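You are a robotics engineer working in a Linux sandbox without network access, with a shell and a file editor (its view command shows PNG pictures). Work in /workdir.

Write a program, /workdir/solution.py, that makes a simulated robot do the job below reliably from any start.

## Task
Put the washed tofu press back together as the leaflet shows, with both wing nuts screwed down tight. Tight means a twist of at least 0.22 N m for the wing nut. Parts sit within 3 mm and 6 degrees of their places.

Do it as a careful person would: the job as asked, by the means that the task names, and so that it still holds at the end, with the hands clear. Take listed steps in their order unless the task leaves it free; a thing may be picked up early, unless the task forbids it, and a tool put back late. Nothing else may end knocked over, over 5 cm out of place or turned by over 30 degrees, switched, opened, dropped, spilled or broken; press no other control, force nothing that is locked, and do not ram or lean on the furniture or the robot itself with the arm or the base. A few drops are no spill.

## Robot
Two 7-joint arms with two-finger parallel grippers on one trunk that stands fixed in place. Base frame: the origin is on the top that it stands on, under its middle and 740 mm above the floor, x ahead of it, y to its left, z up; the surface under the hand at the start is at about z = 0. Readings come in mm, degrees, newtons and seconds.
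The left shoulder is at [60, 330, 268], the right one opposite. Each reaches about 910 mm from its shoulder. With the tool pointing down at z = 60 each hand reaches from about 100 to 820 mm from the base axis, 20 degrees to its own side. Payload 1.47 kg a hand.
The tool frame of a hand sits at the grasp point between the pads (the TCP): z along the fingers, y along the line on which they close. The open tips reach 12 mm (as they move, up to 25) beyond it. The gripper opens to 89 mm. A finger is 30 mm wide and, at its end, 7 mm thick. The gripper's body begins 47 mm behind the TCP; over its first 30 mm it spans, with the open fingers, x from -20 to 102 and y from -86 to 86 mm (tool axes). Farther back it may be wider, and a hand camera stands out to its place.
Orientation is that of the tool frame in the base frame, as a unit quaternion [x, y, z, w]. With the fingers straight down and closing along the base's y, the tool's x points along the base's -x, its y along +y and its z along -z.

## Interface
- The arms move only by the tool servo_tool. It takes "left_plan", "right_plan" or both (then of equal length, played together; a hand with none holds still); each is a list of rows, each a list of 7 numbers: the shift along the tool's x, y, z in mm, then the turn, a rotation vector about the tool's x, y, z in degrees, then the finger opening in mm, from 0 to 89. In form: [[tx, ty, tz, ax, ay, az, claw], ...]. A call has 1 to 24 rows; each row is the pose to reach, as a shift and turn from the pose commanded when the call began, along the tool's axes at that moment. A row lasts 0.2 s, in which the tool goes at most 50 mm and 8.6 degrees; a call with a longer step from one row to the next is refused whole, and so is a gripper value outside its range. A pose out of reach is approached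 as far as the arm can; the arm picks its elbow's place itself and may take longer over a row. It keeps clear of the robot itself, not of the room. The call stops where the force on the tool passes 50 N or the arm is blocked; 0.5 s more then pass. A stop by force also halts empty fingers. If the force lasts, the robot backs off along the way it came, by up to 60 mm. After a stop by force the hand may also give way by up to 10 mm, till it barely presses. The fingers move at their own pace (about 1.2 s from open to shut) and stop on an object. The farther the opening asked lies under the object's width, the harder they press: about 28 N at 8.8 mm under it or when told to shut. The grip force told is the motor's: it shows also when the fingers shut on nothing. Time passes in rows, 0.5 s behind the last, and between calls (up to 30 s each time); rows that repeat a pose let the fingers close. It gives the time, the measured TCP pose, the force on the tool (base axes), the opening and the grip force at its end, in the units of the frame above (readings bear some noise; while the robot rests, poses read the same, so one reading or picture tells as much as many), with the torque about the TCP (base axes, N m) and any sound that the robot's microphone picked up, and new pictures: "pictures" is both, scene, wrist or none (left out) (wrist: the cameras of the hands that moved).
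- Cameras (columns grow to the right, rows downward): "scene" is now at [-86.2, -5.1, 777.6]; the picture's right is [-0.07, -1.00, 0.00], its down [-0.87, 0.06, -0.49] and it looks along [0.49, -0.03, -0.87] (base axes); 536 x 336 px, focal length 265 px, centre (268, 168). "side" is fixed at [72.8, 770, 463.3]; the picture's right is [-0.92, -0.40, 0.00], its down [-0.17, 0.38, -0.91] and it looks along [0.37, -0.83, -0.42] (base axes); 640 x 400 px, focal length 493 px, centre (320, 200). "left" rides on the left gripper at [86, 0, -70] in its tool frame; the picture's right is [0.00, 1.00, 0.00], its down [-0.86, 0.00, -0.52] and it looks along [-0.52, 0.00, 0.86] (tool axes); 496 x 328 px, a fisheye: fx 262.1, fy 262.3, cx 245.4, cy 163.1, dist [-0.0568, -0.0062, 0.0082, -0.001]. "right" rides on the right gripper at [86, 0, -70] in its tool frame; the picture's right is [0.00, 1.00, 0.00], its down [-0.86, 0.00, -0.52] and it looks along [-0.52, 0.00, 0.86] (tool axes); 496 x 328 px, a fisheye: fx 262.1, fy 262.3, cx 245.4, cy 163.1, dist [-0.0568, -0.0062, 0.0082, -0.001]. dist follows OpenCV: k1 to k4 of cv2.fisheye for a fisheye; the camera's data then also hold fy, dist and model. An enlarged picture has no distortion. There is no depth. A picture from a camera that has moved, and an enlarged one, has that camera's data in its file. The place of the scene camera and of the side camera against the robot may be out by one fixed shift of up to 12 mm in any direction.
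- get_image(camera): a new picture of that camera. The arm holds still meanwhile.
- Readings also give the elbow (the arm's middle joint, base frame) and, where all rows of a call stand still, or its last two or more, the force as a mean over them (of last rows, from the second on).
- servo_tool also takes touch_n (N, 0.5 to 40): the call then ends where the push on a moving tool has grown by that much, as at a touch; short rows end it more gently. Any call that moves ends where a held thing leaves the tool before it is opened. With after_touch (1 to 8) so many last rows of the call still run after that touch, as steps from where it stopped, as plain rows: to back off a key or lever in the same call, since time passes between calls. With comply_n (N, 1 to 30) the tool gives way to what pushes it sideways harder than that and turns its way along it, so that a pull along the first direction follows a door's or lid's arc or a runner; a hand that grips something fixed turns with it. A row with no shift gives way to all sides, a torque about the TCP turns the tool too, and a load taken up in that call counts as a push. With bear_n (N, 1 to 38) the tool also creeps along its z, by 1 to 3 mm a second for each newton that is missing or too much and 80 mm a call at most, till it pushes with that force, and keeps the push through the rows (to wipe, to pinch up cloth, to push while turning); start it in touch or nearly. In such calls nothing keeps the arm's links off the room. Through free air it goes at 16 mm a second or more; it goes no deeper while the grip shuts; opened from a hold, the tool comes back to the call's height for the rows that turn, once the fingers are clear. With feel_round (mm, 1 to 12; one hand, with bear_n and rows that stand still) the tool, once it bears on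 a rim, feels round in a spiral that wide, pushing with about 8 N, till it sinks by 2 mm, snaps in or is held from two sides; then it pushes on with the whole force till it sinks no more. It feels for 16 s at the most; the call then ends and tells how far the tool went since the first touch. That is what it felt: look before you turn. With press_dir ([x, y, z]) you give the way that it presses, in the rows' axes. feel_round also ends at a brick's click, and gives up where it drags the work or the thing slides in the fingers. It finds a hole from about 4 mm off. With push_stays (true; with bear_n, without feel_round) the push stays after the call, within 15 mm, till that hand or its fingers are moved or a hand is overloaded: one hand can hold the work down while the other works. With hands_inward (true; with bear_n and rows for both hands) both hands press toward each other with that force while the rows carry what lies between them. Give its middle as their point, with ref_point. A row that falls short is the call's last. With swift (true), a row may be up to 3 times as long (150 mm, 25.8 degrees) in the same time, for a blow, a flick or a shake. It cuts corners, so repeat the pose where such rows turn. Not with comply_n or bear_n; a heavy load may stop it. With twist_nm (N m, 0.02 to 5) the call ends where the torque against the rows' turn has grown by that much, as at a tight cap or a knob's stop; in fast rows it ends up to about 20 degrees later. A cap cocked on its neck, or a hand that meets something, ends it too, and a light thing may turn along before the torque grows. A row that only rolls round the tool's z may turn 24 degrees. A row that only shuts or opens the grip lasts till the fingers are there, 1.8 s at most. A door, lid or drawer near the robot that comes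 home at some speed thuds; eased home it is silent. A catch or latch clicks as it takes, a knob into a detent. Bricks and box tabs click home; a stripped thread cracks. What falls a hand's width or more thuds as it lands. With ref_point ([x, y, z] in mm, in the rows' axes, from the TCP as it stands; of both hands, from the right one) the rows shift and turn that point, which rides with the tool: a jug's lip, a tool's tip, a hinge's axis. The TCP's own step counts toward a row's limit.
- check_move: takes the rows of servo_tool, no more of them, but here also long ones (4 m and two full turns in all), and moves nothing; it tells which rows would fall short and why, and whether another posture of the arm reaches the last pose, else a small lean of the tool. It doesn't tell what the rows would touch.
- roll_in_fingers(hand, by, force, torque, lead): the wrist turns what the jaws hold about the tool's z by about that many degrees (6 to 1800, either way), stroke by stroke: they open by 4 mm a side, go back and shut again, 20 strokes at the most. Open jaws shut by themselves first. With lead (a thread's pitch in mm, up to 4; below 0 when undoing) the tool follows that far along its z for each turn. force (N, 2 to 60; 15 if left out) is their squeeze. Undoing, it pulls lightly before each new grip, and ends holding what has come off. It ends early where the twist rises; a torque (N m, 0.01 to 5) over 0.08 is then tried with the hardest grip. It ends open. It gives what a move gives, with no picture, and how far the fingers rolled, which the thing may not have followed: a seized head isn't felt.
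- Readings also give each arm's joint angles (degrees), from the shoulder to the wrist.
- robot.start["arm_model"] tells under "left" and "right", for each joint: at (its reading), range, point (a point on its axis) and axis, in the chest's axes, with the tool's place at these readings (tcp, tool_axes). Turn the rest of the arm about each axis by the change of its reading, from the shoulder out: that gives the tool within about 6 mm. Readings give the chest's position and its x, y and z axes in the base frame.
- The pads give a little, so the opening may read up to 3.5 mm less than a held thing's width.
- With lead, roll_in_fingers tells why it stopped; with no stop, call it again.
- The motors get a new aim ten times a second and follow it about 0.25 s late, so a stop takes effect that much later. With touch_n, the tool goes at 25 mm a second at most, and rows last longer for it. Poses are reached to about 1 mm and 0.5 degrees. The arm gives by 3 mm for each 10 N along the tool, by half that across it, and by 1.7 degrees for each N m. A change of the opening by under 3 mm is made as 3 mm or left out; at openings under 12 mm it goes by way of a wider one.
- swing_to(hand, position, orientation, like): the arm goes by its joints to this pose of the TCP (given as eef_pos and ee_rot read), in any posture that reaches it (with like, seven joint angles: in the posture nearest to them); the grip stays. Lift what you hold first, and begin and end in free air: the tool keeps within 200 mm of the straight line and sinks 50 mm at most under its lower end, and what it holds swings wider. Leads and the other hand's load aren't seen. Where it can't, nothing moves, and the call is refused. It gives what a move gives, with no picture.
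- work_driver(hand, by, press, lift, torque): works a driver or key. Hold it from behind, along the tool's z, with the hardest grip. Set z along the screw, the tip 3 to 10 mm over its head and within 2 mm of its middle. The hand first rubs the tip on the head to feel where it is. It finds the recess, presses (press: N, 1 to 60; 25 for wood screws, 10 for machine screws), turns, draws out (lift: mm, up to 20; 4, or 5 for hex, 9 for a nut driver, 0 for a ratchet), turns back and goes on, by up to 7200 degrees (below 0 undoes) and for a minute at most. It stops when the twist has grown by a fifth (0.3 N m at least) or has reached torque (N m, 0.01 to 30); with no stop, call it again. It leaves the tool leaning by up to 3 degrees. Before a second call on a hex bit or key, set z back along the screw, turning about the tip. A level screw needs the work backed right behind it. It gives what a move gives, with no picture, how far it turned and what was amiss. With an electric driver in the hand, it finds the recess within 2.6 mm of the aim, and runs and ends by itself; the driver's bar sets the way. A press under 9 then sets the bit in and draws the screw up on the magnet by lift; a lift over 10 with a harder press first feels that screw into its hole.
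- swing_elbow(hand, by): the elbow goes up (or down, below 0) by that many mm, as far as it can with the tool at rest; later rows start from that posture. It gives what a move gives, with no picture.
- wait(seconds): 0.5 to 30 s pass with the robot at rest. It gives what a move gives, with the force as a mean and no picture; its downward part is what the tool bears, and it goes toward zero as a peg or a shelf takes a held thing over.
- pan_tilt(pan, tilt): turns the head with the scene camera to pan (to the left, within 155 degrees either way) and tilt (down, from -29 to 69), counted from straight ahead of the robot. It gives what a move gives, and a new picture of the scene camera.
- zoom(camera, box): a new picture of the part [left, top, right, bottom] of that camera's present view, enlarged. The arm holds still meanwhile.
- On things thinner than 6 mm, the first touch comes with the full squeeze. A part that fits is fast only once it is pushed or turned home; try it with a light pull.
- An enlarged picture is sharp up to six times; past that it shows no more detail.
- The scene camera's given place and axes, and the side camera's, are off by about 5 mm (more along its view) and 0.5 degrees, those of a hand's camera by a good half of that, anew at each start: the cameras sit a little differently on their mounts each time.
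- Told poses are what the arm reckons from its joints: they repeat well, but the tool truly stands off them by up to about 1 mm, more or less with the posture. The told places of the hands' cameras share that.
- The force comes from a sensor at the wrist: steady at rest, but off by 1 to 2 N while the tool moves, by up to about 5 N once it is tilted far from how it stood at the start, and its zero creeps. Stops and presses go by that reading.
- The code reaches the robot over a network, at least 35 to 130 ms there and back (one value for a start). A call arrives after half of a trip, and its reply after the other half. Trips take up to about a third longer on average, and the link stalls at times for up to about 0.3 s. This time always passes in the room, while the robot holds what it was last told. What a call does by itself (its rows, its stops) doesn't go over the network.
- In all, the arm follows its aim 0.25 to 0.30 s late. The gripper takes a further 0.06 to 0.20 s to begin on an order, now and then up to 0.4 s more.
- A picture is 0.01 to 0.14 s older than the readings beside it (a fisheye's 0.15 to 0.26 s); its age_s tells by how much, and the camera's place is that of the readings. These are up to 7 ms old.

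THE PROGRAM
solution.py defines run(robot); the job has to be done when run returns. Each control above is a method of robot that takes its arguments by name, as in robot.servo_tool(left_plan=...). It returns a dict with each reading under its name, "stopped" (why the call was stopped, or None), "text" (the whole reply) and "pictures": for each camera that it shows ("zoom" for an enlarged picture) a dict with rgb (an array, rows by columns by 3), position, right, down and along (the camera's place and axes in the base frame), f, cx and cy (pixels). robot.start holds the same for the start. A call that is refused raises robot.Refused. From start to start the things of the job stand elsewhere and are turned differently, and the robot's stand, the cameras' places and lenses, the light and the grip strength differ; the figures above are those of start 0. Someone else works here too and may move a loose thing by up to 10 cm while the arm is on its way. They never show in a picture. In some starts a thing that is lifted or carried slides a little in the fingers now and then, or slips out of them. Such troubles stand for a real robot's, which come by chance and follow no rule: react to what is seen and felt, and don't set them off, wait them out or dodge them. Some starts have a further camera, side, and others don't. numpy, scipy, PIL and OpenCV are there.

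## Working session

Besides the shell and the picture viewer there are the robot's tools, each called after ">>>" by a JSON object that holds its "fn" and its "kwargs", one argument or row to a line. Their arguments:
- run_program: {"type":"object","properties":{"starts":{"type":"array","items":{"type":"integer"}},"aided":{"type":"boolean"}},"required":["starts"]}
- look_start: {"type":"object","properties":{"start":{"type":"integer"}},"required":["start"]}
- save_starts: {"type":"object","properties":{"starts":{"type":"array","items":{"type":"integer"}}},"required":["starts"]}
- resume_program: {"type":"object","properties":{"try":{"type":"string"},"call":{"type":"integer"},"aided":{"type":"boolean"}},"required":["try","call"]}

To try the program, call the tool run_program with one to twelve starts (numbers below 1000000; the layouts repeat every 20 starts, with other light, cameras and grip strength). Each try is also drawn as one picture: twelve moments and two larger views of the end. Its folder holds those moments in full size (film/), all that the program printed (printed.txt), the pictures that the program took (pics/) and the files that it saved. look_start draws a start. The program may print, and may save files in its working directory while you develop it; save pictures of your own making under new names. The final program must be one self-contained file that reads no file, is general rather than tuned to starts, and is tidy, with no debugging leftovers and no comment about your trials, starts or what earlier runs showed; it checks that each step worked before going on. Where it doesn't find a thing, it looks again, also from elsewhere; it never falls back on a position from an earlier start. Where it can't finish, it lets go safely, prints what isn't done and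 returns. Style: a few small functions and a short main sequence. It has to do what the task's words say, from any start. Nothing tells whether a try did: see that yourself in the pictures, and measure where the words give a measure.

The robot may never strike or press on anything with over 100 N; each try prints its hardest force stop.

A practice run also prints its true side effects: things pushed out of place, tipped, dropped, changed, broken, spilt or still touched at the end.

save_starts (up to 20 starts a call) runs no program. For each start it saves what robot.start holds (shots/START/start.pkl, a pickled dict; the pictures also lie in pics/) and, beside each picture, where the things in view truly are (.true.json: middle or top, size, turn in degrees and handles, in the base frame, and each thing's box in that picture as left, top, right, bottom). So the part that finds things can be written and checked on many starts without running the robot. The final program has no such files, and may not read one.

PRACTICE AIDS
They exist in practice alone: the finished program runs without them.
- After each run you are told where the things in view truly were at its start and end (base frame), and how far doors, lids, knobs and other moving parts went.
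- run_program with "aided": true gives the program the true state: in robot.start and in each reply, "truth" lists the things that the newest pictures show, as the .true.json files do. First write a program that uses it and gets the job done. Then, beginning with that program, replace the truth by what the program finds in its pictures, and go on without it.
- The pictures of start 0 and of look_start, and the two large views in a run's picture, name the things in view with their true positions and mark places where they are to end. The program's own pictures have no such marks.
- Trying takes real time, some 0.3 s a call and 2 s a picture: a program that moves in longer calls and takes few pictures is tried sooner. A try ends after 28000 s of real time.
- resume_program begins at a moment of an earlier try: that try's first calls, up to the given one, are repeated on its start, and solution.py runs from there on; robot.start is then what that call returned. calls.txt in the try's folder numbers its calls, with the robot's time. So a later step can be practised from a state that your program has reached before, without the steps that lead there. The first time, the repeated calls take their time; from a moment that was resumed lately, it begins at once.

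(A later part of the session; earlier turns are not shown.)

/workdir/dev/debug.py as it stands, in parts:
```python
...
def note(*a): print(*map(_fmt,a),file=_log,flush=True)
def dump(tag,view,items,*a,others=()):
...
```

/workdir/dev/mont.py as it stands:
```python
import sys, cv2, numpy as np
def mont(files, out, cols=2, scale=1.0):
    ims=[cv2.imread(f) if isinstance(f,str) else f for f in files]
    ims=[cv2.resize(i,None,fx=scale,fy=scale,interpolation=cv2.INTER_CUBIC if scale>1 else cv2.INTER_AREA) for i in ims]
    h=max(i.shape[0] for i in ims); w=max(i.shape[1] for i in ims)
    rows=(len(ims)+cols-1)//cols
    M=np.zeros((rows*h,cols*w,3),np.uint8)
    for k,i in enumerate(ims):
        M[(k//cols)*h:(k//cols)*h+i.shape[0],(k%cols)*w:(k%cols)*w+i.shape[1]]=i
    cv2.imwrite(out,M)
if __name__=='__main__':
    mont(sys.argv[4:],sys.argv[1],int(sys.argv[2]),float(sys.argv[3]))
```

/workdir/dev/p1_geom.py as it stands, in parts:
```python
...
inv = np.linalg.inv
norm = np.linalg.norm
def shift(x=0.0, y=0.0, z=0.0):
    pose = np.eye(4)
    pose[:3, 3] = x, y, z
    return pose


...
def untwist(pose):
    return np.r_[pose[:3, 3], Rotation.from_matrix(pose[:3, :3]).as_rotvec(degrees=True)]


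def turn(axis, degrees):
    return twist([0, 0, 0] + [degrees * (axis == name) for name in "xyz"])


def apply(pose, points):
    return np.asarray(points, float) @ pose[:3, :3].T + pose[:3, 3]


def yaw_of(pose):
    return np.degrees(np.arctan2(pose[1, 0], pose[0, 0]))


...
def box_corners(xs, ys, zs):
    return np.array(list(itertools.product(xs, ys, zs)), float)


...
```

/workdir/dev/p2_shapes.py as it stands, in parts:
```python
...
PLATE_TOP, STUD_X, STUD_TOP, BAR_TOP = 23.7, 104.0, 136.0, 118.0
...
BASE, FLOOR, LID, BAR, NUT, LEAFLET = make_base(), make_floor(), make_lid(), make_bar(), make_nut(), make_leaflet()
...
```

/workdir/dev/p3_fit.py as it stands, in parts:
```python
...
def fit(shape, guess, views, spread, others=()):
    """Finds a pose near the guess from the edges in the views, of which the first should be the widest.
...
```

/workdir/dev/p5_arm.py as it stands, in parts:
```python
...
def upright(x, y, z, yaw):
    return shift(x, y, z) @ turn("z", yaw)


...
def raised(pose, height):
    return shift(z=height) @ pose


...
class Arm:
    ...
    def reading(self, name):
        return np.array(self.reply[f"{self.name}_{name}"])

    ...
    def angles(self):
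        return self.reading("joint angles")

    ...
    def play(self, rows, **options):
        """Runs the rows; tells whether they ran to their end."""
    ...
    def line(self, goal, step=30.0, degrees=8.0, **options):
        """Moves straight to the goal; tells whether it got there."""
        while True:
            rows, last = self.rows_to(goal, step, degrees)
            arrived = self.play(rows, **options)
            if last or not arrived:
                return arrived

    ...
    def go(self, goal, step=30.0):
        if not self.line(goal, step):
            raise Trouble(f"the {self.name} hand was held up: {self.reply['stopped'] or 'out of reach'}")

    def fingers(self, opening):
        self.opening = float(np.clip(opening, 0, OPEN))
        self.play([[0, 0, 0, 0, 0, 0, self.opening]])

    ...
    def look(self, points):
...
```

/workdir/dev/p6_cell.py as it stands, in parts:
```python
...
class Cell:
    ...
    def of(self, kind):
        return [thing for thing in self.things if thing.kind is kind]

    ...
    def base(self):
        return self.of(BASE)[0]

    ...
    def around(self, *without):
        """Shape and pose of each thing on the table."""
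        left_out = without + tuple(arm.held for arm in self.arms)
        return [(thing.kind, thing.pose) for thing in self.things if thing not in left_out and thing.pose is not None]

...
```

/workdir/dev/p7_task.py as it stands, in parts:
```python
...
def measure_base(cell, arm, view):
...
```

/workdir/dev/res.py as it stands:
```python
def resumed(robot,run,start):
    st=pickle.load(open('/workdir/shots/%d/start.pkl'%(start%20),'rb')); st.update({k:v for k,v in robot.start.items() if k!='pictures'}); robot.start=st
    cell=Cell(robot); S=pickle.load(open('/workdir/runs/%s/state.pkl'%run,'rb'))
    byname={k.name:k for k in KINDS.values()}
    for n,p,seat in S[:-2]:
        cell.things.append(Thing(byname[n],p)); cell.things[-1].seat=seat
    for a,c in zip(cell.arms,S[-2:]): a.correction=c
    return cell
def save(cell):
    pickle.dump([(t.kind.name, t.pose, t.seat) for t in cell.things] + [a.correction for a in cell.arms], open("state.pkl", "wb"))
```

```bash
cd /workdir/dev; cat p6_cell.py p7_task.py
```

```text
from p5_arm import *
# ---------------------------------------------------------------- the table with all that is on it; ways and grasps

TRAVEL_HEIGHTS = (105.0, 170.0, 230.0, 300.0)
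Grasp = collections.namedtuple("Grasp", "tool width cost")
Plan = collections.namedtuple("Plan", "cost arm grasp angles target")


class Thing:
    def __init__(self, kind, pose=None):
        self.kind, self.pose = kind, pose
        self.seat = None


def clearance(points, obstacles, limit=25.0):
    """The least distance of the points from the table and the obstacles, up to the limit."""
    columns = np.ascontiguousarray(points.T)
    low, high = columns.min(1), columns.max(1)
    least = min(limit, low[2])
    for shape, pose in obstacles:
        axes, middle = pose[:3, :3], apply(pose, shape.middle)
        if (np.abs(middle - (low + high) / 2) < np.abs(axes) @ shape.extent + (high - low) / 2 + least).all():
            local = axes.T @ (columns - middle[:, None])
            near = local[:, (np.abs(local) < shape.extent[:, None] + least).all(0)]
            if near.size:
                least = min(least, shape.distance(near.T + shape.middle).min())
    return least


def column(shape, x, y, levels):
    for (low, high), radius in levels:
        shape.solid(np.vstack([circle((x, y, z), radius, 12) for z in (low, high)]))


class Cell:
    """The robot and what it knows of the things on the table."""

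    def __init__(self, robot):
        self.robot = robot
        self.arms = [Arm(robot, "left"), Arm(robot, "right")]
        self.things = []
        self.body = Shape()
        self.parked = {arm: [] for arm in self.arms}
        column(self.body, 0, 0, [((0, 70), 56), ((70, 800), 36)])
        for arm in self.arms:
            column(self.body, *arm.shoulder[:2], [((0, 14), 65), ((14, 190), 48), ((190, 340), 66)])
        self.rests = {arm: self.postures(arm, [arm.rest_pose])[0][0] for arm in self.arms}
        self.parked = {arm: [(arm.chain.bulk(self.rests[arm]), np.eye(4))] for arm in self.arms}

    def of(self, kind):
        return [thing for thing in self.things if thing.kind is kind]

    @property
    def base(self):
        return self.of(BASE)[0]

    def other(self, arm):
        return self.arms[arm is self.arms[0]]

    def around(self, *without):
        """Shape and pose of each thing on the table."""
        left_out = without + tuple(arm.held for arm in self.arms)
        return [(thing.kind, thing.pose) for thing in self.things if thing not in left_out and thing.pose is not None]

    def obstacles(self, *without):
        return self.around(*without) + [(self.body, np.eye(4))]

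    def postures(self, arm, poses, lift=0.0):
        """For each pose the arm's best posture and its cost, which is infinite where there is none.

        The arm must also be able to rise from there by the lift.
        """
        poses = np.array(poses)
        angles, costs = arm.chain.postures(poses)
        costs += np.abs(angles - arm.angles).mean(2) / 100
        for refused in arm.refused:
            costs[np.abs(angles - refused).max(2) < 20] = np.inf
        left = np.nonzero(costs < np.inf)
        if len(left[0]):
            costs[left] += self.tightness(arm, angles[left])
            if lift:
                higher, reached = arm.chain.solve(raised(poses[left[0]], lift), angles[left])
                costs[left] += np.where(reached, self.tightness(arm, higher), np.inf)
        best = np.arange(len(costs)), costs.argmin(1)
        return angles[best], costs[best]

    def tightness(self, arm, angles):
        """The cost of the arm's nearness to tall things and to the robot, for each posture."""
        points = arm.chain.links(angles).reshape(-1, 3)
        room = points[:, 2].copy()
        for shape, pose in self.obstacles() + self.parked[self.other(arm)]:
            if apply(pose, shape.corners)[:, 2].max() > 100:
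                room = np.minimum(room, shape.distance(apply(inv(pose), points)))
        room = room.reshape(len(angles), -1).min(1) - 52
        clear = (room > 0) & arm.chain.clears_itself(angles, hand_shape(OPEN).corners[::2])
        return np.where(clear, 2 * np.exp(-np.abs(room) / 15), np.inf)

    def carried(self, arm):
        """Points on the hand and on what it holds, in the tool's frame."""
        points = hand_shape(round(arm.gap)).skin
        return points if arm.held is None else np.vstack([points, apply(arm.hold, arm.held.kind.skin)])

    def swing_is_free(self, arm, start, end):
        other, points = self.other(arm), self.carried(arm)
        robot = [(self.body, np.eye(4)), (other.chain.bulk(other.angles), np.eye(4)), (hand_shape(OPEN), other.pose)]
        path = np.linspace(start, end, int(np.abs(end - start).max() / 4) + 2)
        spots = (apply(pose, points) for pose in arm.chain.forward(path)[0])
        return (arm.chain.clears_itself(path, points[::3]).all()
                and clearance(arm.chain.links(path).reshape(-1, 3), self.around() + robot, 60) > 48
                and all(spot[:, 2].min() > TRAVEL_HEIGHTS[0] - 20 and clearance(spot, self.around()) > 20
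                        and clearance(spot, robot) > 5 for spot in spots))

    def stations(self, arm, pose, angles):
        """Poses and postures straight above the pose, from which or to which the arm may swing."""
        lowest = apply(pose, self.carried(arm))[:, 2].min()
        lifts = np.unique(np.maximum(np.array(TRAVEL_HEIGHTS) - lowest, 0))
        poses = np.array([raised(pose, lift) for lift in lifts])
        postures, reached = arm.chain.solve(poses, np.tile(angles, (len(poses), 1)))
        return list(zip(lifts[reached], poses[reached], postures[reached]))

    def hop(self, arm, goal, angles, detour=True):
        """Rises, swings over to the goal in the given posture, and stays above it."""
        ways = itertools.product(self.stations(arm, arm.aim, arm.angles), self.stations(arm, goal, angles))
        for (lift, start, before), (_, end, after) in sorted(ways, key=lambda way: way[0][0] + way[1][0]):
            if self.swing_is_free(arm, before, after) and (lift < 3 or arm.reaches(start)):
                if lift >= 3:
                    arm.go(start, 40)
                return arm.swing(end, after)
        if not detour:
            raise Trouble(f"the {arm.name} arm has no free way")
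        halt = pointing_down(arm.shoulder[0] + 350, arm.shoulder[1], 220, 0)
        self.hop(arm, halt, self.postures(arm, [halt])[0][0], False)
        self.hop(arm, goal, angles, False)

    def travel(self, arm, goal, angles=None):
        """Brings the tool to the goal over the top of everything, with the other arm out of the way."""
        if angles is None:
            (angles,), (cost,) = self.postures(arm, [goal])
            if cost == np.inf:
                raise Trouble(f"the {arm.name} arm doesn't reach")
        distance, angle = gap_between(arm.aim, goal)
        if distance > 25 or angle > 20 or np.abs(angles - arm.angles).max() > 60:
            self.park(self.other(arm))
            self.hop(arm, goal, angles)
        if not arm.reaches(goal):
            raise Trouble(f"the {arm.name} arm can't get down there")
        arm.go(goal, 40)

    def park(self, arm):
        if gap_between(arm.aim, arm.rest_pose)[0] > 100:
            self.hop(arm, arm.rest_pose, self.rests[arm])


@functools.lru_cache(None)
def grasps_of(kind):
    """Ways to pinch the part from an edge of a pair of its faces, with how much each is disliked."""
    grasps = []
    for frame, width, half_x, half_z in kind.pinches:
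        for quarter in range(4):
            along, across = (half_x, half_z) if quarter % 2 == 0 else (half_z, half_x)
            edge = frame @ turn("y", 90 * quarter) @ shift(z=-across)
            depths = [depth for depth in (26, 21, 17, 14, 10.5, 7) if depth < 2 * across]
            offsets = [offset for offset in range(-54, 55, 6) if abs(offset) <= max(0, along - 8)]
            for offset, depth, lean, spin in itertools.product(offsets, depths, range(-45, 46, 15), (0, 180)):
                tool = edge @ shift(offset, 0, depth) @ turn("y", lean) @ turn("z", spin) @ shift(z=-finger_reach(width))
                cost = (offset / 20) ** 2 + abs(lean) / 30 + 5 * (1 - depth / depths[0]) + 3 * (quarter % 2)
                grasps.append(Grasp(tool, width, cost))
    return grasps


@functools.lru_cache(None)
def swept_hand(width, play):
    """Points of the hand as it closes on that width from that much wider."""
    opening = min(OPEN, round(width + play))
    return hand_shape(opening).skin + (0, 0, finger_reach(width) - finger_reach(opening))


def crowding(points, tool, obstacles):
    """The cost of the hand's nearness to the obstacles; the finger tips may come close to what lies under them."""
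    if clearance(apply(raised(tool, 1.2), points), obstacles, 3) < 2.4:
        return np.inf
    return 10 / max(clearance(apply(raised(tool, 10), points), obstacles, 12), 1)


def slant(tool):
    return 180 - tilt_of(tool)


def plans_for(cell, thing, targets, grasps, steepest=50):
    """Ways to take the thing and bring it to one of the targets, the best first."""
    options = []
    for grasp in grasps:
        first = slant(thing.pose @ grasp.tool)
        for target in targets if first < 50 else ():
            last = slant(target @ grasp.tool)
            if last < steepest:
                options.append((grasp.cost + (first / 45) ** 2 + (last / 45) ** 2, grasp, target))
    options.sort(key=lambda option: option[0])
    obstacles, plans = cell.obstacles(thing), []
    for start in range(0, len(options), 120):
        if plans and options[start][0] + 3.5 > plans[0].cost:
            break
        free = []
        for cost, grasp, target in options[start:start + 120]:
            cost += crowding(swept_hand(grasp.width, 8), target @ grasp.tool, obstacles)
            if cost < np.inf:
                hand = swept_hand(grasp.width, 14)
                cost += crowding(hand, thing.pose @ grasp.tool, obstacles)
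                if cost < np.inf and thing.kind.distance(apply(grasp.tool, hand)).min() > 3:
                    free.append((cost, grasp, target))
        for arm in cell.arms if free else ():
            angles, first = cell.postures(arm, [thing.pose @ grasp.tool for _, grasp, _ in free], 110)
            last = cell.postures(arm, [target @ grasp.tool for _, grasp, target in free], 110)[1]
            plans += [Plan(cost + first[k] + last[k], arm, grasp, angles[k], target)
                      for k, (cost, grasp, target) in enumerate(free) if first[k] + last[k] < np.inf]
        plans.sort(key=lambda plan: plan.cost)
    return plans
from p6_cell import *
# ---------------------------------------------------------------- looking, taking and putting

HOVER = 65.0
SEATS = [(FLOOR, shift(z=24), 10), (LONG_WALL, shift(0, 37, 19), 5), (LONG_WALL, shift(0, -37, 19), 5),
         (SHORT_WALL, upright(76, 0, 24, 90), 55), (SHORT_WALL, upright(-76, 0, 24, 90), 55),
         (LID, shift(z=36), 43), (BAR, shift(z=BAR_TOP - 16), 35)]


def outline(thing):
    return apply(thing.pose, thing.kind.corners)


def viewpoint(point, distance, yaw, lean):
    """A tool pose whose camera looks at the point."""
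    eye = pointing_down(0, 0, 0, yaw, lean) @ MOUNT
    eye[:3, 3] = point - distance * eye[:3, 2]
    return eye @ inv(MOUNT)


def calibrate(cell, arm):
    """Finds how the hand's camera sits on its mount, from views of the base from several sides."""
    base, sightings = cell.base, []
    outward = np.degrees(np.arctan2(*(base.pose[1::-1, 3] - arm.shoulder[1::-1])))
    for swivel, lean in ((-110, 0), (0, 20), (110, 0), (0, -15)):
        cell.travel(arm, viewpoint(base.pose[:3, 3], 310, outward + swivel, lean))
        view = arm.look(outline(base))
        pose, share, information = fit(BASE, base.pose, [view], (7, 7, 6, 1, 1, 2), cell.around(base))
        dump("cal", view, [(BASE, pose)], share)  #D
        sightings.append((view.told, inv(view.pose) @ pose, information))
    flat = upright(*base.pose[:2, 3], 0, yaw_of(base.pose))

    def misfits(x):
        rows = [x[:6] / (3, 3, 5, 0.3, 0.3, 0.3)]
        for told, seen, information in sightings:
            doubt = np.linalg.cholesky(inv(information) + np.diag(np.repeat([0.15, 0.03], 3) ** 2))
            rows.append(np.linalg.solve(doubt, untwist(inv(flat @ upright(*x[6:8], 0, x[8])) @ told @ twist(x[:6]) @ seen)))
        return np.concatenate(rows)

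    best = least_squares(misfits, np.zeros(9))
    note("calibrated", arm.name, best.x, best.cost, *[untwist(inv(flat @ upright(*best.x[6:8], 0, best.x[8])) @ told @ twist(best.x[:6]) @ seen) for told, seen, _ in sightings])  #D
    arm.correction, base.pose = twist(best.x[:6]), flat @ upright(*best.x[6:8], 0, best.x[8])


def relocate(cell, arm, thing):
    view = arm.look(outline(thing))
    pose, share, _ = fit(thing.kind, thing.pose, [view], (3, 3, 3, 5, 5, 3), cell.around(thing))
    pose, share, _ = fit(thing.kind, pose, [view], (2, 2, 2, 3, 3, 2), cell.around(thing))
    dump("locate", view, [(thing.kind, pose)], share, untwist(inv(thing.pose) @ pose))  #D
    thing.pose = pose


def take(cell, thing, targets, grasps, steepest=50):
    """Picks the thing up so that it can be brought to one of the targets; gives the plan."""
    seen_from = None
    for _ in range(12):
        plan = plans_for(cell, thing, targets, grasps, steepest)[0]
        arm, tool = plan.arm, thing.pose @ plan.grasp.tool
        note("plan", thing.kind.name, arm.name, plan.cost, untwist(plan.grasp.tool), plan.angles)  #D
        try:
            cell.travel(arm, raised(tool, HOVER), plan.angles)
            if not arm.reaches(tool):
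                raise Trouble("out of reach")
        except Trouble as trouble:
            note("refused", trouble)  #D
            arm.refused.append(plan.angles)
            continue
        if seen_from is None or gap_between(seen_from, arm.aim)[0] > 25:
            arm.fingers(OPEN)
            relocate(cell, arm, thing)
            seen_from = arm.aim
            continue
        arm.opening = min(OPEN, plan.grasp.width + 14)
        arm.go(raised(tool, 40))
        arm.go(raised(tool, 25))
        arm.line(tool, 4, touch_n=8)
        note("down", arm.reply["stopped"], untwist(inv(tool) @ arm.pose))  #D
        arm.fingers(plan.grasp.width - 10)
        note("gap", arm.gap, arm.reading("force"), arm.reading("finger_force"))  #D
        arm.held, arm.hold = thing, inv(plan.grasp.tool)
        arm.go(raised(tool, 15), 5)
        arm.go(raised(tool, 50))
        arm.refused.clear()
        note("lifted", arm.gap, arm.reading("force"))  #D
        return plan


def measure_hold(cell, arm, view):
    thing = arm.held
    closing = np.abs(arm.hold[1, :3]) > 0.7
    spread = np.r_[np.where(closing, 0.6, 2.5), np.where(closing, 3, 0.7)]
    pose, share, _ = fit(thing.kind, view.tool @ arm.hold, [view], spread, cell.around())
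    dump("hold", view, [(thing.kind, pose)], share, untwist(inv(view.tool @ arm.hold) @ pose))  #D
    arm.hold, thing.pose = inv(view.tool) @ pose, pose


def measure_base(cell, arm, view):
    base = cell.base
    others = cell.around(base) + ([(arm.held.kind, arm.held.pose)] if arm.held else [])
    pose, share, _ = fit(BASE, base.pose, [view], (1.5, 1.5, 0.7, 0.2, 0.2, 0.7), others)
    dump("base", view, [(BASE, pose)], share, untwist(inv(base.pose) @ pose), others=others)  #D
    base.pose = pose
    for thing in cell.things:
        if thing.seat is not None:
            thing.pose = pose @ thing.seat


def let_go(arm, width):
    arm.fingers(width + 7)
    arm.held = None
    arm.go(raised(arm.aim, 30), 10)


def insert(cell, arm, seat, entry, width):
    thing, base = arm.held, cell.base
    cell.travel(arm, raised(base.pose @ seat @ inv(arm.hold), entry + 30))
    for height in (entry + 6, entry + 6, entry + 6):
        view = arm.look(np.vstack([apply(base.pose, BASE.points), apply(arm.pose @ arm.hold, thing.kind.corners)]))
        measure_hold(cell, arm, view)
        measure_base(cell, arm, view)
        error = untwist(inv(base.pose @ seat) @ thing.pose)
        note("error", error, untwist(inv(arm.aim) @ view.tool), view.eef)  #D
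        if norm(error[:2]) < 0.3 and abs(error[5]) < 0.2 and error[2] < entry + 10:
            break
        goal = raised(base.pose @ seat @ inv(arm.hold), height) @ inv(view.tool) @ arm.aim
        arm.go(raised(goal, 10))
        arm.go(goal, 5)
    goal = base.pose @ seat @ inv(arm.hold)
    hand, obstacles = swept_hand(width, 6), cell.obstacles()
    height = next(height for height in np.arange(-3, entry) if clearance(apply(raised(goal, height), hand), obstacles) > 1 or thing.kind is not SHORT_WALL)
    note("height", height)  #D
    arm.line(raised(arm.aim, goal[2, 3] - view.tool[2, 3] + height), 2.5, touch_n=6)
    note("inserted", str(arm.reply["stopped"])[:18], untwist(inv(base.pose @ seat) @ arm.pose @ arm.hold), arm.reading("force"))  #D
    let_go(arm, width)
    thing.seat, thing.pose = seat, base.pose @ seat
    arm.fingers(OPEN)
    arm.go(raised(arm.aim, 40))
    view = arm.look(apply(base.pose, BASE.points))
    measure_base(cell, arm, view)
    pose, share, _ = fit(thing.kind, thing.pose, [view], (2, 2, 3, 3, 3, 2), cell.around(thing))
    dump("check", view, [(thing.kind, pose)], share, untwist(inv(thing.pose) @ pose))  #D


def run(robot):
    cell = Cell(robot)
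    cell.things = from_truth(robot.start["truth"]["things"] if isinstance(robot.start["truth"], dict) else robot.start["truth"])
    for arm in cell.arms:
        calibrate(cell, arm)
    for kind, seat, entry in SEATS:
        thing = [thing for thing in cell.of(kind) if thing.seat is None][0]
        drop, start = 19 * (kind is SHORT_WALL), cell.base.pose
        plan = take(cell, thing, [raised(cell.base.pose @ seat @ twin, drop) for twin in kind.twins], grasps_of(kind))
        insert(cell, plan.arm, inv(start) @ raised(plan.target, -drop), entry, plan.grasp.width)
    for arm in cell.arms:
        cell.park(arm)
    pickle.dump([(t.kind.name, t.pose, t.seat) for t in cell.things] + [a.correction for a in cell.arms], open("state.pkl", "wb"))
```

```bash
cd /workdir/dev; cat x2.py res.py debug.py tr.py build.py
```

```text
def nut_look(cell,arm,nut,guesses,spread):
    view=arm.look(apply(shift(*apply(nut.pose,NUT.middle)),box_corners(*[(-25,25)]*3)))
    res=[fit(NUT,g,[view],spread,cell.around(nut)) for g in guesses]
    pose,share,_=max(res,key=lambda r:r[1])
    dump('nut',view,[(NUT,pose)],[round(float(r[1]),2) for r in res],untwist(inv(nut.pose)@pose),pose[:3,3],pose[2,:3])
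    nut.pose=pose
def lying(pose,z):
    ax=unit(pose[:2,2]); P=np.eye(4); P[:3,2]=[*ax,0]; P[:3,1]=[0,0,1]; P[:3,0]=np.cross(P[:3,1],P[:3,2]); c=apply(pose,(0,0,11))
    P[:3,3]=c[0],c[1],z+9; return P@shift(z=-11)
def stand_up(cell,nut,z):
    W=41
    grasps=[Grasp(shift(0,-7.5,zc)@turn('x',90)@turn('z',90)@shift(z=-finger_reach(W)),W,0) for zc in (22,)]
    assert grasps[0].tool[2,0]>0.9, grasps[0].tool
    for k in range(2):
        nut.pose=lying(nut.pose,z)
        board=min(cell.of(FIRST_BOARD)+cell.of(SECOND_BOARD),key=lambda b:norm(b.pose[:3,3]-nut.pose[:3,3]))
        spot=(40,-30) if board.kind is FIRST_BOARD else (40,20)
        targets=[board.pose@upright(*spot,8.5,yaw)@shift(y=-9)@turn('x',27)@shift(y=9) for yaw in range(0,360,30)]
        plan=plans_for(cell,nut,targets,grasps,70)[0]; arm=plan.arm
        tool=nut.pose@plan.grasp.tool
        note('plan',arm.name,plan.cost,plan.angles,slant(plan.target@plan.grasp.tool))
        cell.travel(arm,raised(tool,50),plan.angles)
        if k==0: nut_look(cell,arm,nut,[nut.pose@turn('z',r) for r in (0,20,-20)],(2,2,2,3,3,8))
    arm.opening=55; arm.go(raised(tool,20)); arm.go(raised(tool,6),5)
    arm.line(raised(tool,-8),1.0,touch_n=2); note('touch',arm.reply['stopped'],arm.pose[2,3]+finger_reach(55)-z,arm.reading('force'))
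    arm.go(raised(arm.aim,finger_reach(W)-finger_reach(55)+0.3),2)
    arm.fingers(W-10); note('gap',arm.gap,arm.reading('force'),arm.pose[2,3]+finger_reach(arm.gap)-z)
    arm.held,arm.hold=nut,inv(plan.grasp.tool)
    arm.go(raised(arm.aim,15),5); note('lift',arm.gap,arm.reading('force'))
    nut.pose=arm.pose@arm.hold; nut_look(cell,arm,nut,[nut.pose@turn('z',r) for r in (0,20,-20)],(2,2,2,6,3,8))
    goal=plan.target@plan.grasp.tool
    cell.travel(arm,raised(goal,25))
    nut.pose=arm.pose@arm.hold; nut_look(cell,arm,nut,[nut.pose@turn('z',r) for r in (0,20,-20)],(2,2,2,6,3,8))
    arm.go(raised(goal,6),5); arm.line(raised(goal,-5),1.0,touch_n=1.5); note('set',arm.reply['stopped'],untwist(inv(goal)@arm.pose))
    arm.fingers(60); arm.held=None; arm.go(raised(arm.aim,30),10)
    nut.pose=upright(*plan.target[:2,3],8,yaw_of(plan.target))
    return arm
def regrip(cell,arm,nut,z):
    for k in range(2):
        tools=[nut.pose@shift(z=1.5)@turn('x',180)@turn('z',s)@shift(z=-finger_reach(18)) for s in (0,180)]
        q,c=cell.postures(arm,tools); tool=tools[c.argmin()]
        cell.travel(arm,raised(tool,45))
        nut_look(cell,arm,nut,[nut.pose@turn('z',r) for r in (0,20,-20)],(4,4,1,1,1,8))
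        nut.pose=upright(*nut.pose[:2,3],z,yaw_of(nut.pose))
    tool=nut.pose@shift(z=1.5)@turn('x',180)@turn('z',180*c.argmin())@shift(z=-finger_reach(18))
    arm.opening=30; arm.go(raised(tool,25)); arm.line(tool,3,touch_n=5); note('down',arm.reply['stopped'])
    arm.fingers(8); note('gap',arm.gap,arm.reading('force'))
    arm.held,arm.hold=nut,inv(tool)@nut.pose
    arm.go(raised(arm.aim,20),5)
def run(robot):
    cell=resumed(robot,'013_start0',0)
    nut=cell.of(NUT)[1]
    arm=stand_up(cell,nut,8)
    regrip(cell,arm,nut,8)
    stud=cell.base.pose@shift(-STUD_X,0,STUD_TOP)
    outward=np.degrees(np.arctan2(*(stud[1::-1,3]-arm.shoulder[1::-1])))
    cell.travel(arm,pointing_down(*stud[:2,3],STUD_TOP+25+finger_reach(18),outward+150))
    view=arm.look(apply(cell.base.pose,BASE.points)); 
    nut.pose=arm.pose@arm.hold; measure_base(cell,arm,view)
    nut_look(cell,arm,nut,[nut.pose],(1.5,.5,2,1,3,1))
    note(arm.angles,untwist(inv(arm.pose)@nut.pose)); save(cell)
def resumed(robot,run,start):
    st=pickle.load(open('/workdir/shots/%d/start.pkl'%(start%20),'rb')); st.update({k:v for k,v in robot.start.items() if k!='pictures'}); robot.start=st
    cell=Cell(robot); S=pickle.load(open('/workdir/runs/%s/state.pkl'%run,'rb'))
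    byname={k.name:k for k in KINDS.values()}
    for n,p,seat in S[:-2]:
        cell.things.append(Thing(byname[n],p)); cell.things[-1].seat=seat
    for a,c in zip(cell.arms,S[-2:]): a.correction=c
    return cell
def save(cell):
    pickle.dump([(t.kind.name, t.pose, t.seat) for t in cell.things] + [a.correction for a in cell.arms], open("state.pkl", "wb"))
import pickle
np.set_printoptions(suppress=True,linewidth=200,precision=2)
_log=open('log.txt','w'); _n=[0]
def _fmt(a):
    if isinstance(a,np.ndarray): return '['+' '.join('%.2f'%v if abs(v)<20 else '%.0f'%v for v in a.ravel())+']'
    if isinstance(a,float): return '%.2f'%a
    return str(a)
def note(*a): print(*map(_fmt,a),file=_log,flush=True)
def dump(tag,view,items,*a,others=()):
    _n[0]+=1
    note('#%d'%_n[0],tag,*a)
    im=view.rgb[...,::-1].astype(np.uint8).copy()
    for shape,pose in items:
        p,w=view.visible_edges(shape,pose,others)
        if not len(p): continue
        px,n,o,st=view.match_edges(apply(pose,p),w@pose[:3,:3].T,2.5)
        for q,oo,s in zip(px.round().astype(int),o,st): im[q[1],q[0]]=(0,220,0) if s>3 and abs(oo)<1 else (0,0,255)
    cv2.imwrite('d%03d.png'%_n[0],im)
    pickle.dump(dict(rgb=view.rgb.astype(np.uint8),told=view.told,pose=view.pose,f=view.f,centre=view.centre,gap=getattr(view,'gap',None),items=[(s.name,p) for s,p in items],others=[(s.name,p) for s,p in others]),open('d%03d.pkl'%_n[0],'wb'))
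from p6_cell import *
KINDS={'tofu press base':BASE,'slotted floor':FLOOR,'long side wall':LONG_WALL,'short end wall':SHORT_WALL,'pressing lid':LID,'cross bar':BAR,'wing nut':NUT,'tofu press leaflet':LEAFLET,'first tofu press board':FIRST_BOARD,'second tofu press board':SECOND_BOARD}
def from_truth(things):
    out=[]
    for t in things:
        k=KINDS.get(t['name'])
        if k is None: continue
        c=t['centre']; P=upright(*c,t['yaw'])
        if k is NUT and t['tilt']>45: P=P@turn('x',90)
        if k is LEAFLET: P=upright(c[0],c[1],0,t['yaw']+90)@shift(-96.5)
        else: P=P@shift(z=-t['size'][2]/2)
        out.append(Thing(k,P))
    return out
import re,sys
final='final' in sys.argv
extra=[a for a in sys.argv[1:] if a.endswith('.py')]
import glob
files=sorted(glob.glob('/workdir/dev/p[0-9]_*.py'))+([] if final else ['/workdir/dev/debug.py','/workdir/dev/tr.py']+extra)
out=[]
for f in files:
    s=open(f).read()
    s=re.sub(r'^from (p\d_\w+|tr) import \*\n','',s,flags=re.M)
    if final: s=re.sub(r'^.*#D\n','',s,flags=re.M)
    out.append(s.strip('\n'))
open('/workdir/solution.py','w').write('\n\n\n'.join(out)+'\n')
```

```bash
cd /workdir; ls runs; ls runs/015_start0; tail -5 runs/015_start0/calls.txt | cut -c1-300; cat runs/015_start0/log.txt; cat shots/0/pics/*scene*.true.json 2>/dev/null | head -c 3000; ls shots/0 shots/0/pics
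```

```text
002_start1
003_start0
004_start0
005_start0
006_start0
007_start0
008_start0
008_start1
008_start11
008_start13
008_start15
008_start16
008_start2
008_start4
008_start6
008_start9
009_start0
010_start0
011_start0
012_start0
013_start0
014_start0
015_start0
calls.txt
d001.pkl
d001.png
d002.pkl
d002.png
d003.pkl
d003.png
d004.pkl
d004.png
d005.pkl
d005.png
d006.pkl
d006.png
d007.pkl
d007.png
film
film.png
log.txt
pics
printed.txt
solution.py
state.pkl
390 455.5 s servo_tool
391 456.6 s wait
392 456.8 s zoom
393 458.0 s wait
394 458.1 s zoom
plan right 13.95 [3.62 -31 -52 176 -47 34 -90] 63.00
#1 nut [0.93, 0.93, 0.93] [-0.14 -1.00 0.02 0.35 0.32 17.74] [246 -469 16.00] [0.30 0.95 -0.01]
plan right 14.19 [3.63 -31 -52 176 -48 34 -90] 63.00
touch stopped in row 12 (right hand): the force on the tool changed by as much as was asked; the commanded pose now lies on the row's line, as far along as the tool got 43.97 [0.10 -0.40 -0.20]
gap 42.10 [0.10 -0.90 0.20] 47.93
lift 42.10 [0.10 -0.40 -0.10]
#2 nut [0.96, 0.96, 0.43] [0.45 -0.34 -0.47 -0.13 0.78 16.90] [244 -469 31] [0.29 0.96 0.01]
#3 nut [0.93, 0.9, 0.41] [0.52 0.35 1.11 0.30 1.10 16.61] [377 -396 38] [0.12 0.44 0.89]
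set stopped in row 10 (right hand): the force on the tool changed by as much as was asked; the commanded pose now lies on the row's line, as far along as the tool got [-1.75 -0.60 0.46 0.35 -0.00 0.21]
#4 nut [0.85, 0.85, 0.42] [-0.42 1.95 0.01 0.07 0.16 25] [377 -398 8.01] [-0.00 0.00 1.00]
#5 nut [0.88, 0.87, 0.86] [0.29 -0.39 0.44 -0.23 -0.42 -1.90] [377 -398 8.44] [0.01 -0.00 1.00]
down None
gap 18.00 [0.40 -0.60 0.00]
#6 base 0.95 [-0.12 -0.66 -0.21 -0.09 -0.12 0.00]
#7 nut [0.87] [-0.17 -0.91 0.04 0.60 -0.10 4.25] [266 -96 160] [0.00 0.00 1.00]
[51 -29 -1.70 151 -1.50 58 -149] [0.17 -0.91 26 6.67 180 -0.94]
{"time_s": 0.0, "things": [{"name": "tofu press base", "centre": [351.0, -34.0, 68.0], "size": [250.0, 130.0, 136.0], "yaw": 34.0, "tilt": 0, "foot_top_z": [0.0, 136.0], "box": [227, 120, 305, 204]}, {"name": "slotted floor", "centre": [187.0, 252.0, 11.0], "size": [138.0, 58.0, 12.0], "yaw": 85.0, "tilt": 9, "foot_top_z": [0.0, 22.0], "box": [146, 206, 196, 227]}, {"name": "long side wall", "centre": [363.0, 275.0, 38.0], "size": [190.0, 12.0, 60.0], "yaw": -92.0, "tilt": 0, "foot_top_z": [8.0, 68.0], "box": [134, 155, 200, 168]}, {"name": "short end wall", "centre": [292.0, -261.0, 36.0], "size": [112.0, 12.0, 55.0], "yaw": 0.0, "tilt": 0, "foot_top_z": [8.0, 63.0], "box": [331, 153, 345, 193]}, {"name": "long side wall", "centre": [443.0, 272.0, 38.0], "size": [190.0, 12.0, 60.0], "yaw": -92.0, "tilt": 0, "foot_top_z": [8.0, 68.0], "box": [140, 134, 203, 148]}, {"name": "short end wall", "centre": [292.0, -326.0, 36.0], "size": [112.0, 12.0, 55.0], "yaw": 0.0, "tilt": 0, "foot_top_z": [8.0, 63.0], "box": [350, 153, 366, 192]}, {"name": "pressing lid", "centre": [382.0, -452.0, 41.0], "size": [138.0, 60.0, 66.0], "yaw": -103.0, "tilt": 0, "foot_top_z": [8.0, 74.0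], "box": [365, 136, 408, 161]}, {"name": "cross bar", "centre": [484.0, -462.0, 20.0], "size": [244.0, 28.0, 16.0], "yaw": 77.0, "tilt": 10, "foot_top_z": [0.0, 41.0], "box": [347, 115, 416, 136]}, {"name": "wing nut", "centre": [172.0, 116.0, 9.0], "size": [43.0, 18.0, 22.0], "yaw": 171.0, "tilt": 90, "foot_top_z": [0.0, 18.0], "box": [213, 212, 222, 226]}, {"name": "wing nut", "centre": [246.0, -458.0, 17.0], "size": [43.0, 18.0, 22.0], "yaw": 178.0, "tilt": 90, "foot_top_z": [1.0, 32.0], "box": [394, 181, 405, 191]}, {"name": "tofu press leaflet", "centre": [622.0, -40.0, 133.0], "size": [420.0, 193.0, 265.0], "yaw": -90.0, "tilt": 0, "foot_top_z": [0.0, 265.0], "box": [192, 31, 323, 127]}, {"name": "second tofu press board", "centre": [357.0, -357.0, 9.0], "size": [270.0, 285.0, 18.0], "yaw": -90.0, "tilt": 0, "foot_top_z": [0.0, 18.0], "box": [314, 126, 410, 201]}, {"name": "first tofu press board", "centre": [348.0, 276.0, 9.0], "size": [270.0, 285.0, 18.0], "yaw": -92.0, "tilt": 0, "foot_top_z": [0.0, 18.0], "box": [119, 135, 215, 213]}]}shots/0:
pics
start.pkl

shots/0/pics:
000_left.json
000_left.png
000_left.true.json
000_right.json
000_right.png
000_right.true.json
000_scene.json
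000_scene.png
000_scene.true.json
000_side.json
000_side.png
000_side.true.json
```

```bash
cd /workdir/dev; cat > x3.py <<'EOF'
def st(arm,tag):
    note(tag,str(arm.reply['stopped'])[:60],'z',arm.pose[2,3],'xy',arm.pose[:2,3]-arm.ref,'J7',arm.angles[6],'F',arm.reading('force'),'T',str(arm.reading('wrist_torque')),'gap',arm.gap,'t',arm.reply['t'])
def run(robot):
    cell=resumed(robot,'015_start0',0)
    arm=cell.arms[1]; nut=cell.of(NUT)[1]; arm.opening=8
    arm.held,arm.hold=nut,inv(arm.pose)@nut.pose
    seat=shift(-STUD_X,0,STUD_TOP)
    for k in range(3):
        view=arm.look(apply(cell.base.pose,BASE.points)); nut.pose=view.tool@arm.hold; measure_base(cell,arm,view)
        stud=cell.base.pose@seat
        view=arm.look(np.vstack([apply(nut.pose,NUT.corners),apply(stud,box_corners((-15,15),(-15,15),(-20,0)))]))
        pose,share,_=fit(NUT,view.tool@arm.hold,[view],(1.5,.7,1.5,1,3,1),cell.around(nut))
        dump('nut',view,[(NUT,pose),(BASE,cell.base.pose)],share,untwist(inv(view.tool@arm.hold)@pose))
        arm.hold=inv(view.tool)@pose; nut.pose=pose
        err=stud[:3,3]+(0,0,5)-pose[:3,3]; note('err',err,pose[:3,2])
        if norm(err[:2])<0.25 and k: break
        goal=shift(*err)@arm.aim
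        arm.go(raised(goal,8)); arm.go(goal,4)
    arm.ref=arm.pose[:2,3]
    st(arm,'above'); note('nut bottom - tcp',nut.pose[2,3]-arm.pose[2,3])
    arm.line(raised(arm.aim,-12),1,touch_n=2.5); st(arm,'touch')
    for k in range(5):
        arm.play([[0,0,0,0,0,20*(i+1),8] for i in range(3)],bear_n=3,twist_nm=0.3); st(arm,'turn')
    note(arm.reply['text'])
    view=arm.look(np.vstack([apply(nut.pose,NUT.corners),apply(stud,box_corners((-15,15),(-15,15),(-20,0)))]))
    nut.pose=view.tool@arm.hold
    dump('nut',view,[(NUT,nut.pose)])
    arm.fingers(56); st(arm,'open')
    view=arm.look(np.vstack([apply(nut.pose,NUT.corners),apply(stud,box_corners((-15,15),(-15,15),(-20,0)))]))
    pose,share,_=fit(NUT,nut.pose,[view],(1.5,1.5,1.5,3,3,3),cell.around(nut))
    dump('nut',view,[(NUT,pose)],share,untwist(inv(stud)@pose))
    nut.pose=pose; save(cell)
EOF
python3 build.py res.py x3.py
```

```text
(no output)
```

>>> {"fn": "resume_program", "kwargs": {
  "try": "015_start0",
  "call": 394,
  "aided": true
}}

```text
start 0: the program ran to its end; ended at 485 s after 27 calls; force stops 0; side effects: none; picture: runs/016_start0/film.png
truly, at the start (base frame, mm): tofu press base middle [351.0, -34.0, 68.0], turned 34.0 degrees; slotted floor middle [187.0, 252.0, 11.0], turned 85.0 degrees; long side wall middle [363.0, 275.0, 38.0], turned -92.0 degrees; short end wall middle [292.0, -261.0, 36.0], turned 0.0 degrees; long side wall middle [443.0, 272.0, 38.0], turned -92.0 degrees; short end wall middle [292.0, -326.0, 36.0], turned 0.0 degrees; pressing lid middle [382.0, -452.0, 41.0], turned -103.0 degrees; cross bar middle [484.0, -462.0, 20.0], turned 77.0 degrees; wing nut middle [172.0, 116.0, 9.0], turned 171.0 degrees; wing nut middle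 [246.0, -458.0, 17.0], turned 178.0 degrees; tofu press leaflet middle [622.0, -40.0, 133.0], turned -90.0 degrees; second tofu press board middle [357.0, -357.0, 9.0], turned -90.0 degrees; first tofu press board middle [348.0, 276.0, 9.0], turned -92.0 degrees
truly, at the end (base frame, mm): tofu press base middle [350.0, -36.0, 68.0], turned 35.0 degrees; long side wall middle [329.0, -5.0, 49.0], turned -145.0 degrees; short end wall middle [413.0, 8.0, 52.0], turned -55.0 degrees; long side wall middle [371.0, -66.0, 49.0], turned -145.0 degrees; short end wall middle [287.0, -78.0, 52.0], turned 125.0 degrees; pressing lid middle [351.0, -35.0, 69.0], turned -145.0 degrees; cross bar middle [351.0, -36.0, 110.0], turned -145.0 degrees; wing nut middle [172.0, 116.0, 9.0], turned 171.0 degrees; wing nut middle [264.0, -95.0, 136.0], turned 99.0 degrees; second tofu press board middle [357.0, -357.0, 9.0], turned -90.0 degrees; tofu press leaflet middle [622.0, -40.0, 133.0], turned -90.0 degrees; first tofu press board middle [348.0, 276.0, 9.0], turned -92.0 degrees
```

```bash
cd /workdir; cat runs/016_start0/log.txt; cd runs/016_start0; python3 ../../dev/mont.py /workdir/tmp/m.png 4 0.8 $(ls d*.png | tail -4)
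```

```text
#1 base 0.98 [0.13 -0.00 -0.09 -0.03 -0.06 -0.03]
#2 nut 0.94 [0.80 0.82 -0.47 -0.66 -0.35 -2.18]
err [-1.83 0.73 -18.54] [-0.01 0.01 1.00]
#3 base 0.99 [0.19 -0.19 0.23 -0.02 -0.14 -0.00]
#4 nut 0.91 [0.04 0.02 -0.09 0.16 0.14 -0.05]
err [0.09 -0.74 0.82] [-0.01 0.00 1.00]
#5 base 0.96 [0.15 0.33 0.24 -0.01 -0.09 -0.03]
#6 nut 0.93 [-0.10 0.04 0.11 0.11 0.01 -0.02]
err [0.00 -0.13 -0.23] [-0.01 0.00 1.00]
above None z 167.80 xy [0.00 0.00] J7 -148.30 F [0.60 -0.20 -0.30] T [0.03 0.1  0.  ] gap 18.00 t 470.50
nut bottom - tcp -26.98
touch stopped in row 12 (right hand): the force on the tool change z 156.50 xy [0.60 0.30] J7 -148.30 F [0.90 0.00 -0.20] T [0.   0.03 0.  ] gap 18.00 t 473.90
turn None z 153.40 xy [0.40 0.20] J7 -93.20 F [3.50 1.70 -0.20] T [-0.03 -0.01 -0.01] gap 18.00 t 475.20
turn None z 151.20 xy [0.50 -0.10] J7 -38.00 F [-0.60 -1.20 3.50] T [0.01 0.02 0.03] gap 18.00 t 476.50
turn None z 151.00 xy [0.80 -0.50] J7 16.60 F [2.50 -1.20 2.90] T [-0.03 -0.06  0.04] gap 18.00 t 477.80
turn None z 151.00 xy [1.00 -0.70] J7 70.50 F [2.60 -1.50 3.00] T [-0.01  0.02  0.04] gap 18.00 t 479.10
turn None z 150.70 xy [0.90 0.80] J7 122.80 F [2.00 2.90 0.10] T [0.01 0.02 0.04] gap 16.90 t 480.40
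t: 480.4
left_eef_pos: [0.5, 730.0, 239.5]
left_ee_rot: [0.866, 0.501, 0.0, 0.0]
left_force: [-0.2, 0.2, -0.1]
left_wrist_torque: [-0.03, -0.04, 0.01]
left_finger_gap: 88.9
left_finger_force: 0.1
left_joint angles: [-94.9, -12.9, -3.3, 128.7, -0.8, 64.2, -37.7]
left_elbow: [58.1, 315.0, 565.1]
right_eef_pos: [264.7, -93.5, 150.7]
right_ee_rot: [-0.632, 0.775, -0.001, -0.001]
right_force: [2.0, 2.9, 0.1]
right_wrist_torque: [0.01, 0.02, 0.04]
right_finger_gap: 16.9
right_finger_force: 21.2
right_joint angles: [-3.5, -38.9, 51.0, 152.5, 34.4, 59.5, 122.8]
right_elbow: [-95.9, -279.9, 516.7]
right joints allow a turn about the tool's z of: [70.0, -360.0]
chest position: [0.1, 0.1, 267.9]
chest axes: [[1.0, 0.0, 0.0], [0.0, 1.0, 0.0], [0.0, 0.0, 1.0]]
head pan, tilt: [-3.9, 60.4]
#7 nut
open None z 150.00 xy [-0.10 -0.10] J7 122.40 F [0.20 0.00 0.20] T [0.01 0.04 0.01] gap 56.20 t 483.20
#8 nut 0.52 [0.07 0.03 -11.81 1.39 -0.25 49]
```

View /workdir/tmp/m.png

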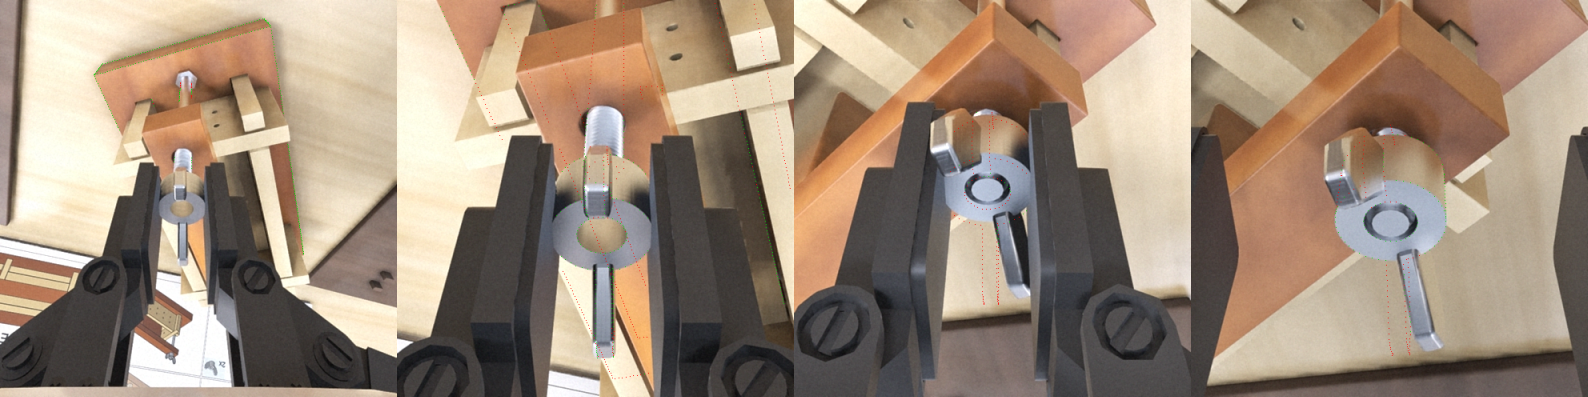

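```bash
cd /workdir/dev; tail -2 ../runs/016_start0/calls.txt; cat > x4.py <<'EOF'
def st(arm,tag):
    note(tag,str(arm.reply['stopped'])[:80],'z',arm.pose[2,3],'xy',arm.pose[:2,3]-arm.ref,'J',arm.angles[[0,2,6]],'F',arm.reading('force'),'T',str(arm.reading('wrist_torque')),'gap',arm.gap,'t',arm.reply['t'])
def see(cell,arm,nut,stud):
    view=arm.look(apply(stud,box_corners((-22,22),(-22,22),(-20,12))))
    res=[fit(NUT,g,[view],(1,1,2,1,1,8),cell.around(nut)) for g in [upright(*stud[:2,3],nut.pose[2,3],yaw_of(view.tool)+a) for a in (-30,0,30)]]
    pose,share,_=max(res,key=lambda r:r[1])
    dump('nut',view,[(NUT,pose)],share,pose[:3,3]-stud[:3,3],yaw_of(inv(view.tool@turn('x',180))@pose),pose[:3,2])
    nut.pose=pose
def run(robot):
    cell=resumed(robot,'016_start0',0)
    arm=cell.arms[1]; nut=cell.of(NUT)[1]; arm.opening=56
    stud=cell.base.pose@shift(-STUD_X,0,STUD_TOP)
    arm.ref=arm.pose[:2,3]
    nut.pose=upright(*stud[:2,3],125,0)
    see(cell,arm,nut,stud)
    for stroke in range(14):
        back=180+(25 if stroke else 20)
        arm.play([[0,0,0,0,0,-back*(i+1)/9,56] for i in range(9)]); st(arm,'back')
        if stroke%3==0: see(cell,arm,nut,stud)
        arm.fingers(20.5); st(arm,'shut')
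        ok=arm.play([[0,0,0.6*(i+1)/10,0,0,205*(i+1)/10,20.5] for i in range(10)],twist_nm=0.15); st(arm,'turn')
        if not ok:
            note(arm.reply['text'][:400])
            break
        arm.fingers(56)
    save(cell)
EOF
python3 build.py res.py x4.py
```

```text
420 484.3 s wait
421 484.5 s zoom
```

>>> {"fn": "resume_program", "kwargs": {
  "try": "016_start0",
  "call": 421,
  "aided": true
}}

```text
start 0: the program ran to its end; ended at 610 s after 68 calls; force stops 0; side effects: none; picture: runs/017_start0/film.png
truly, at the start (base frame, mm): tofu press base middle [351.0, -34.0, 68.0], turned 34.0 degrees; slotted floor middle [187.0, 252.0, 11.0], turned 85.0 degrees; long side wall middle [363.0, 275.0, 38.0], turned -92.0 degrees; short end wall middle [292.0, -261.0, 36.0], turned 0.0 degrees; long side wall middle [443.0, 272.0, 38.0], turned -92.0 degrees; short end wall middle [292.0, -326.0, 36.0], turned 0.0 degrees; pressing lid middle [382.0, -452.0, 41.0], turned -103.0 degrees; cross bar middle [484.0, -462.0, 20.0], turned 77.0 degrees; wing nut middle [172.0, 116.0, 9.0], turned 171.0 degrees; wing nut middle [246.0, -458.0, 17.0], turned 178.0 degrees; tofu press leaflet middle [622.0, -40.0, 133.0], turned -90.0 degrees; second tofu press board middle [357.0, -357.0, 9.0], turned -90.0 degrees; first tofu press board middle [348.0, 276.0, 9.0], turned -92.0 degrees
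truly, at the end (base frame, mm): tofu press base middle [350.0, -36.0, 68.0], turned 35.0 degrees; slotted floor middle [350.0, -36.0, 30.0], turned 34.0 degrees; long side wall middle [329.0, -5.0, 49.0], turned -145.0 degrees; short end wall middle [413.0, 8.0, 52.0], turned -55.0 degrees; long side wall middle [371.0, -66.0, 49.0], turned -145.0 degrees; short end wall middle [287.0, -78.0, 52.0], turned 125.0 degrees; pressing lid middle [351.0, -35.0, 69.0], turned -145.0 degrees; cross bar middle [350.0, -36.0, 111.0], turned -145.0 degrees; wing nut middle [172.0, 116.0, 9.0], turned 171.0 degrees; wing nut middle [264.0, -95.0, 127.0], turned 102.0 degrees; second tofu press board middle [357.0, -357.0, 9.0], turned -90.0 degrees; tofu press leaflet middle [622.0, -40.0, 133.0], turned -90.0 degrees; first tofu press board middle [348.0, 276.0, 9.0], turned -92.0 degrees
```

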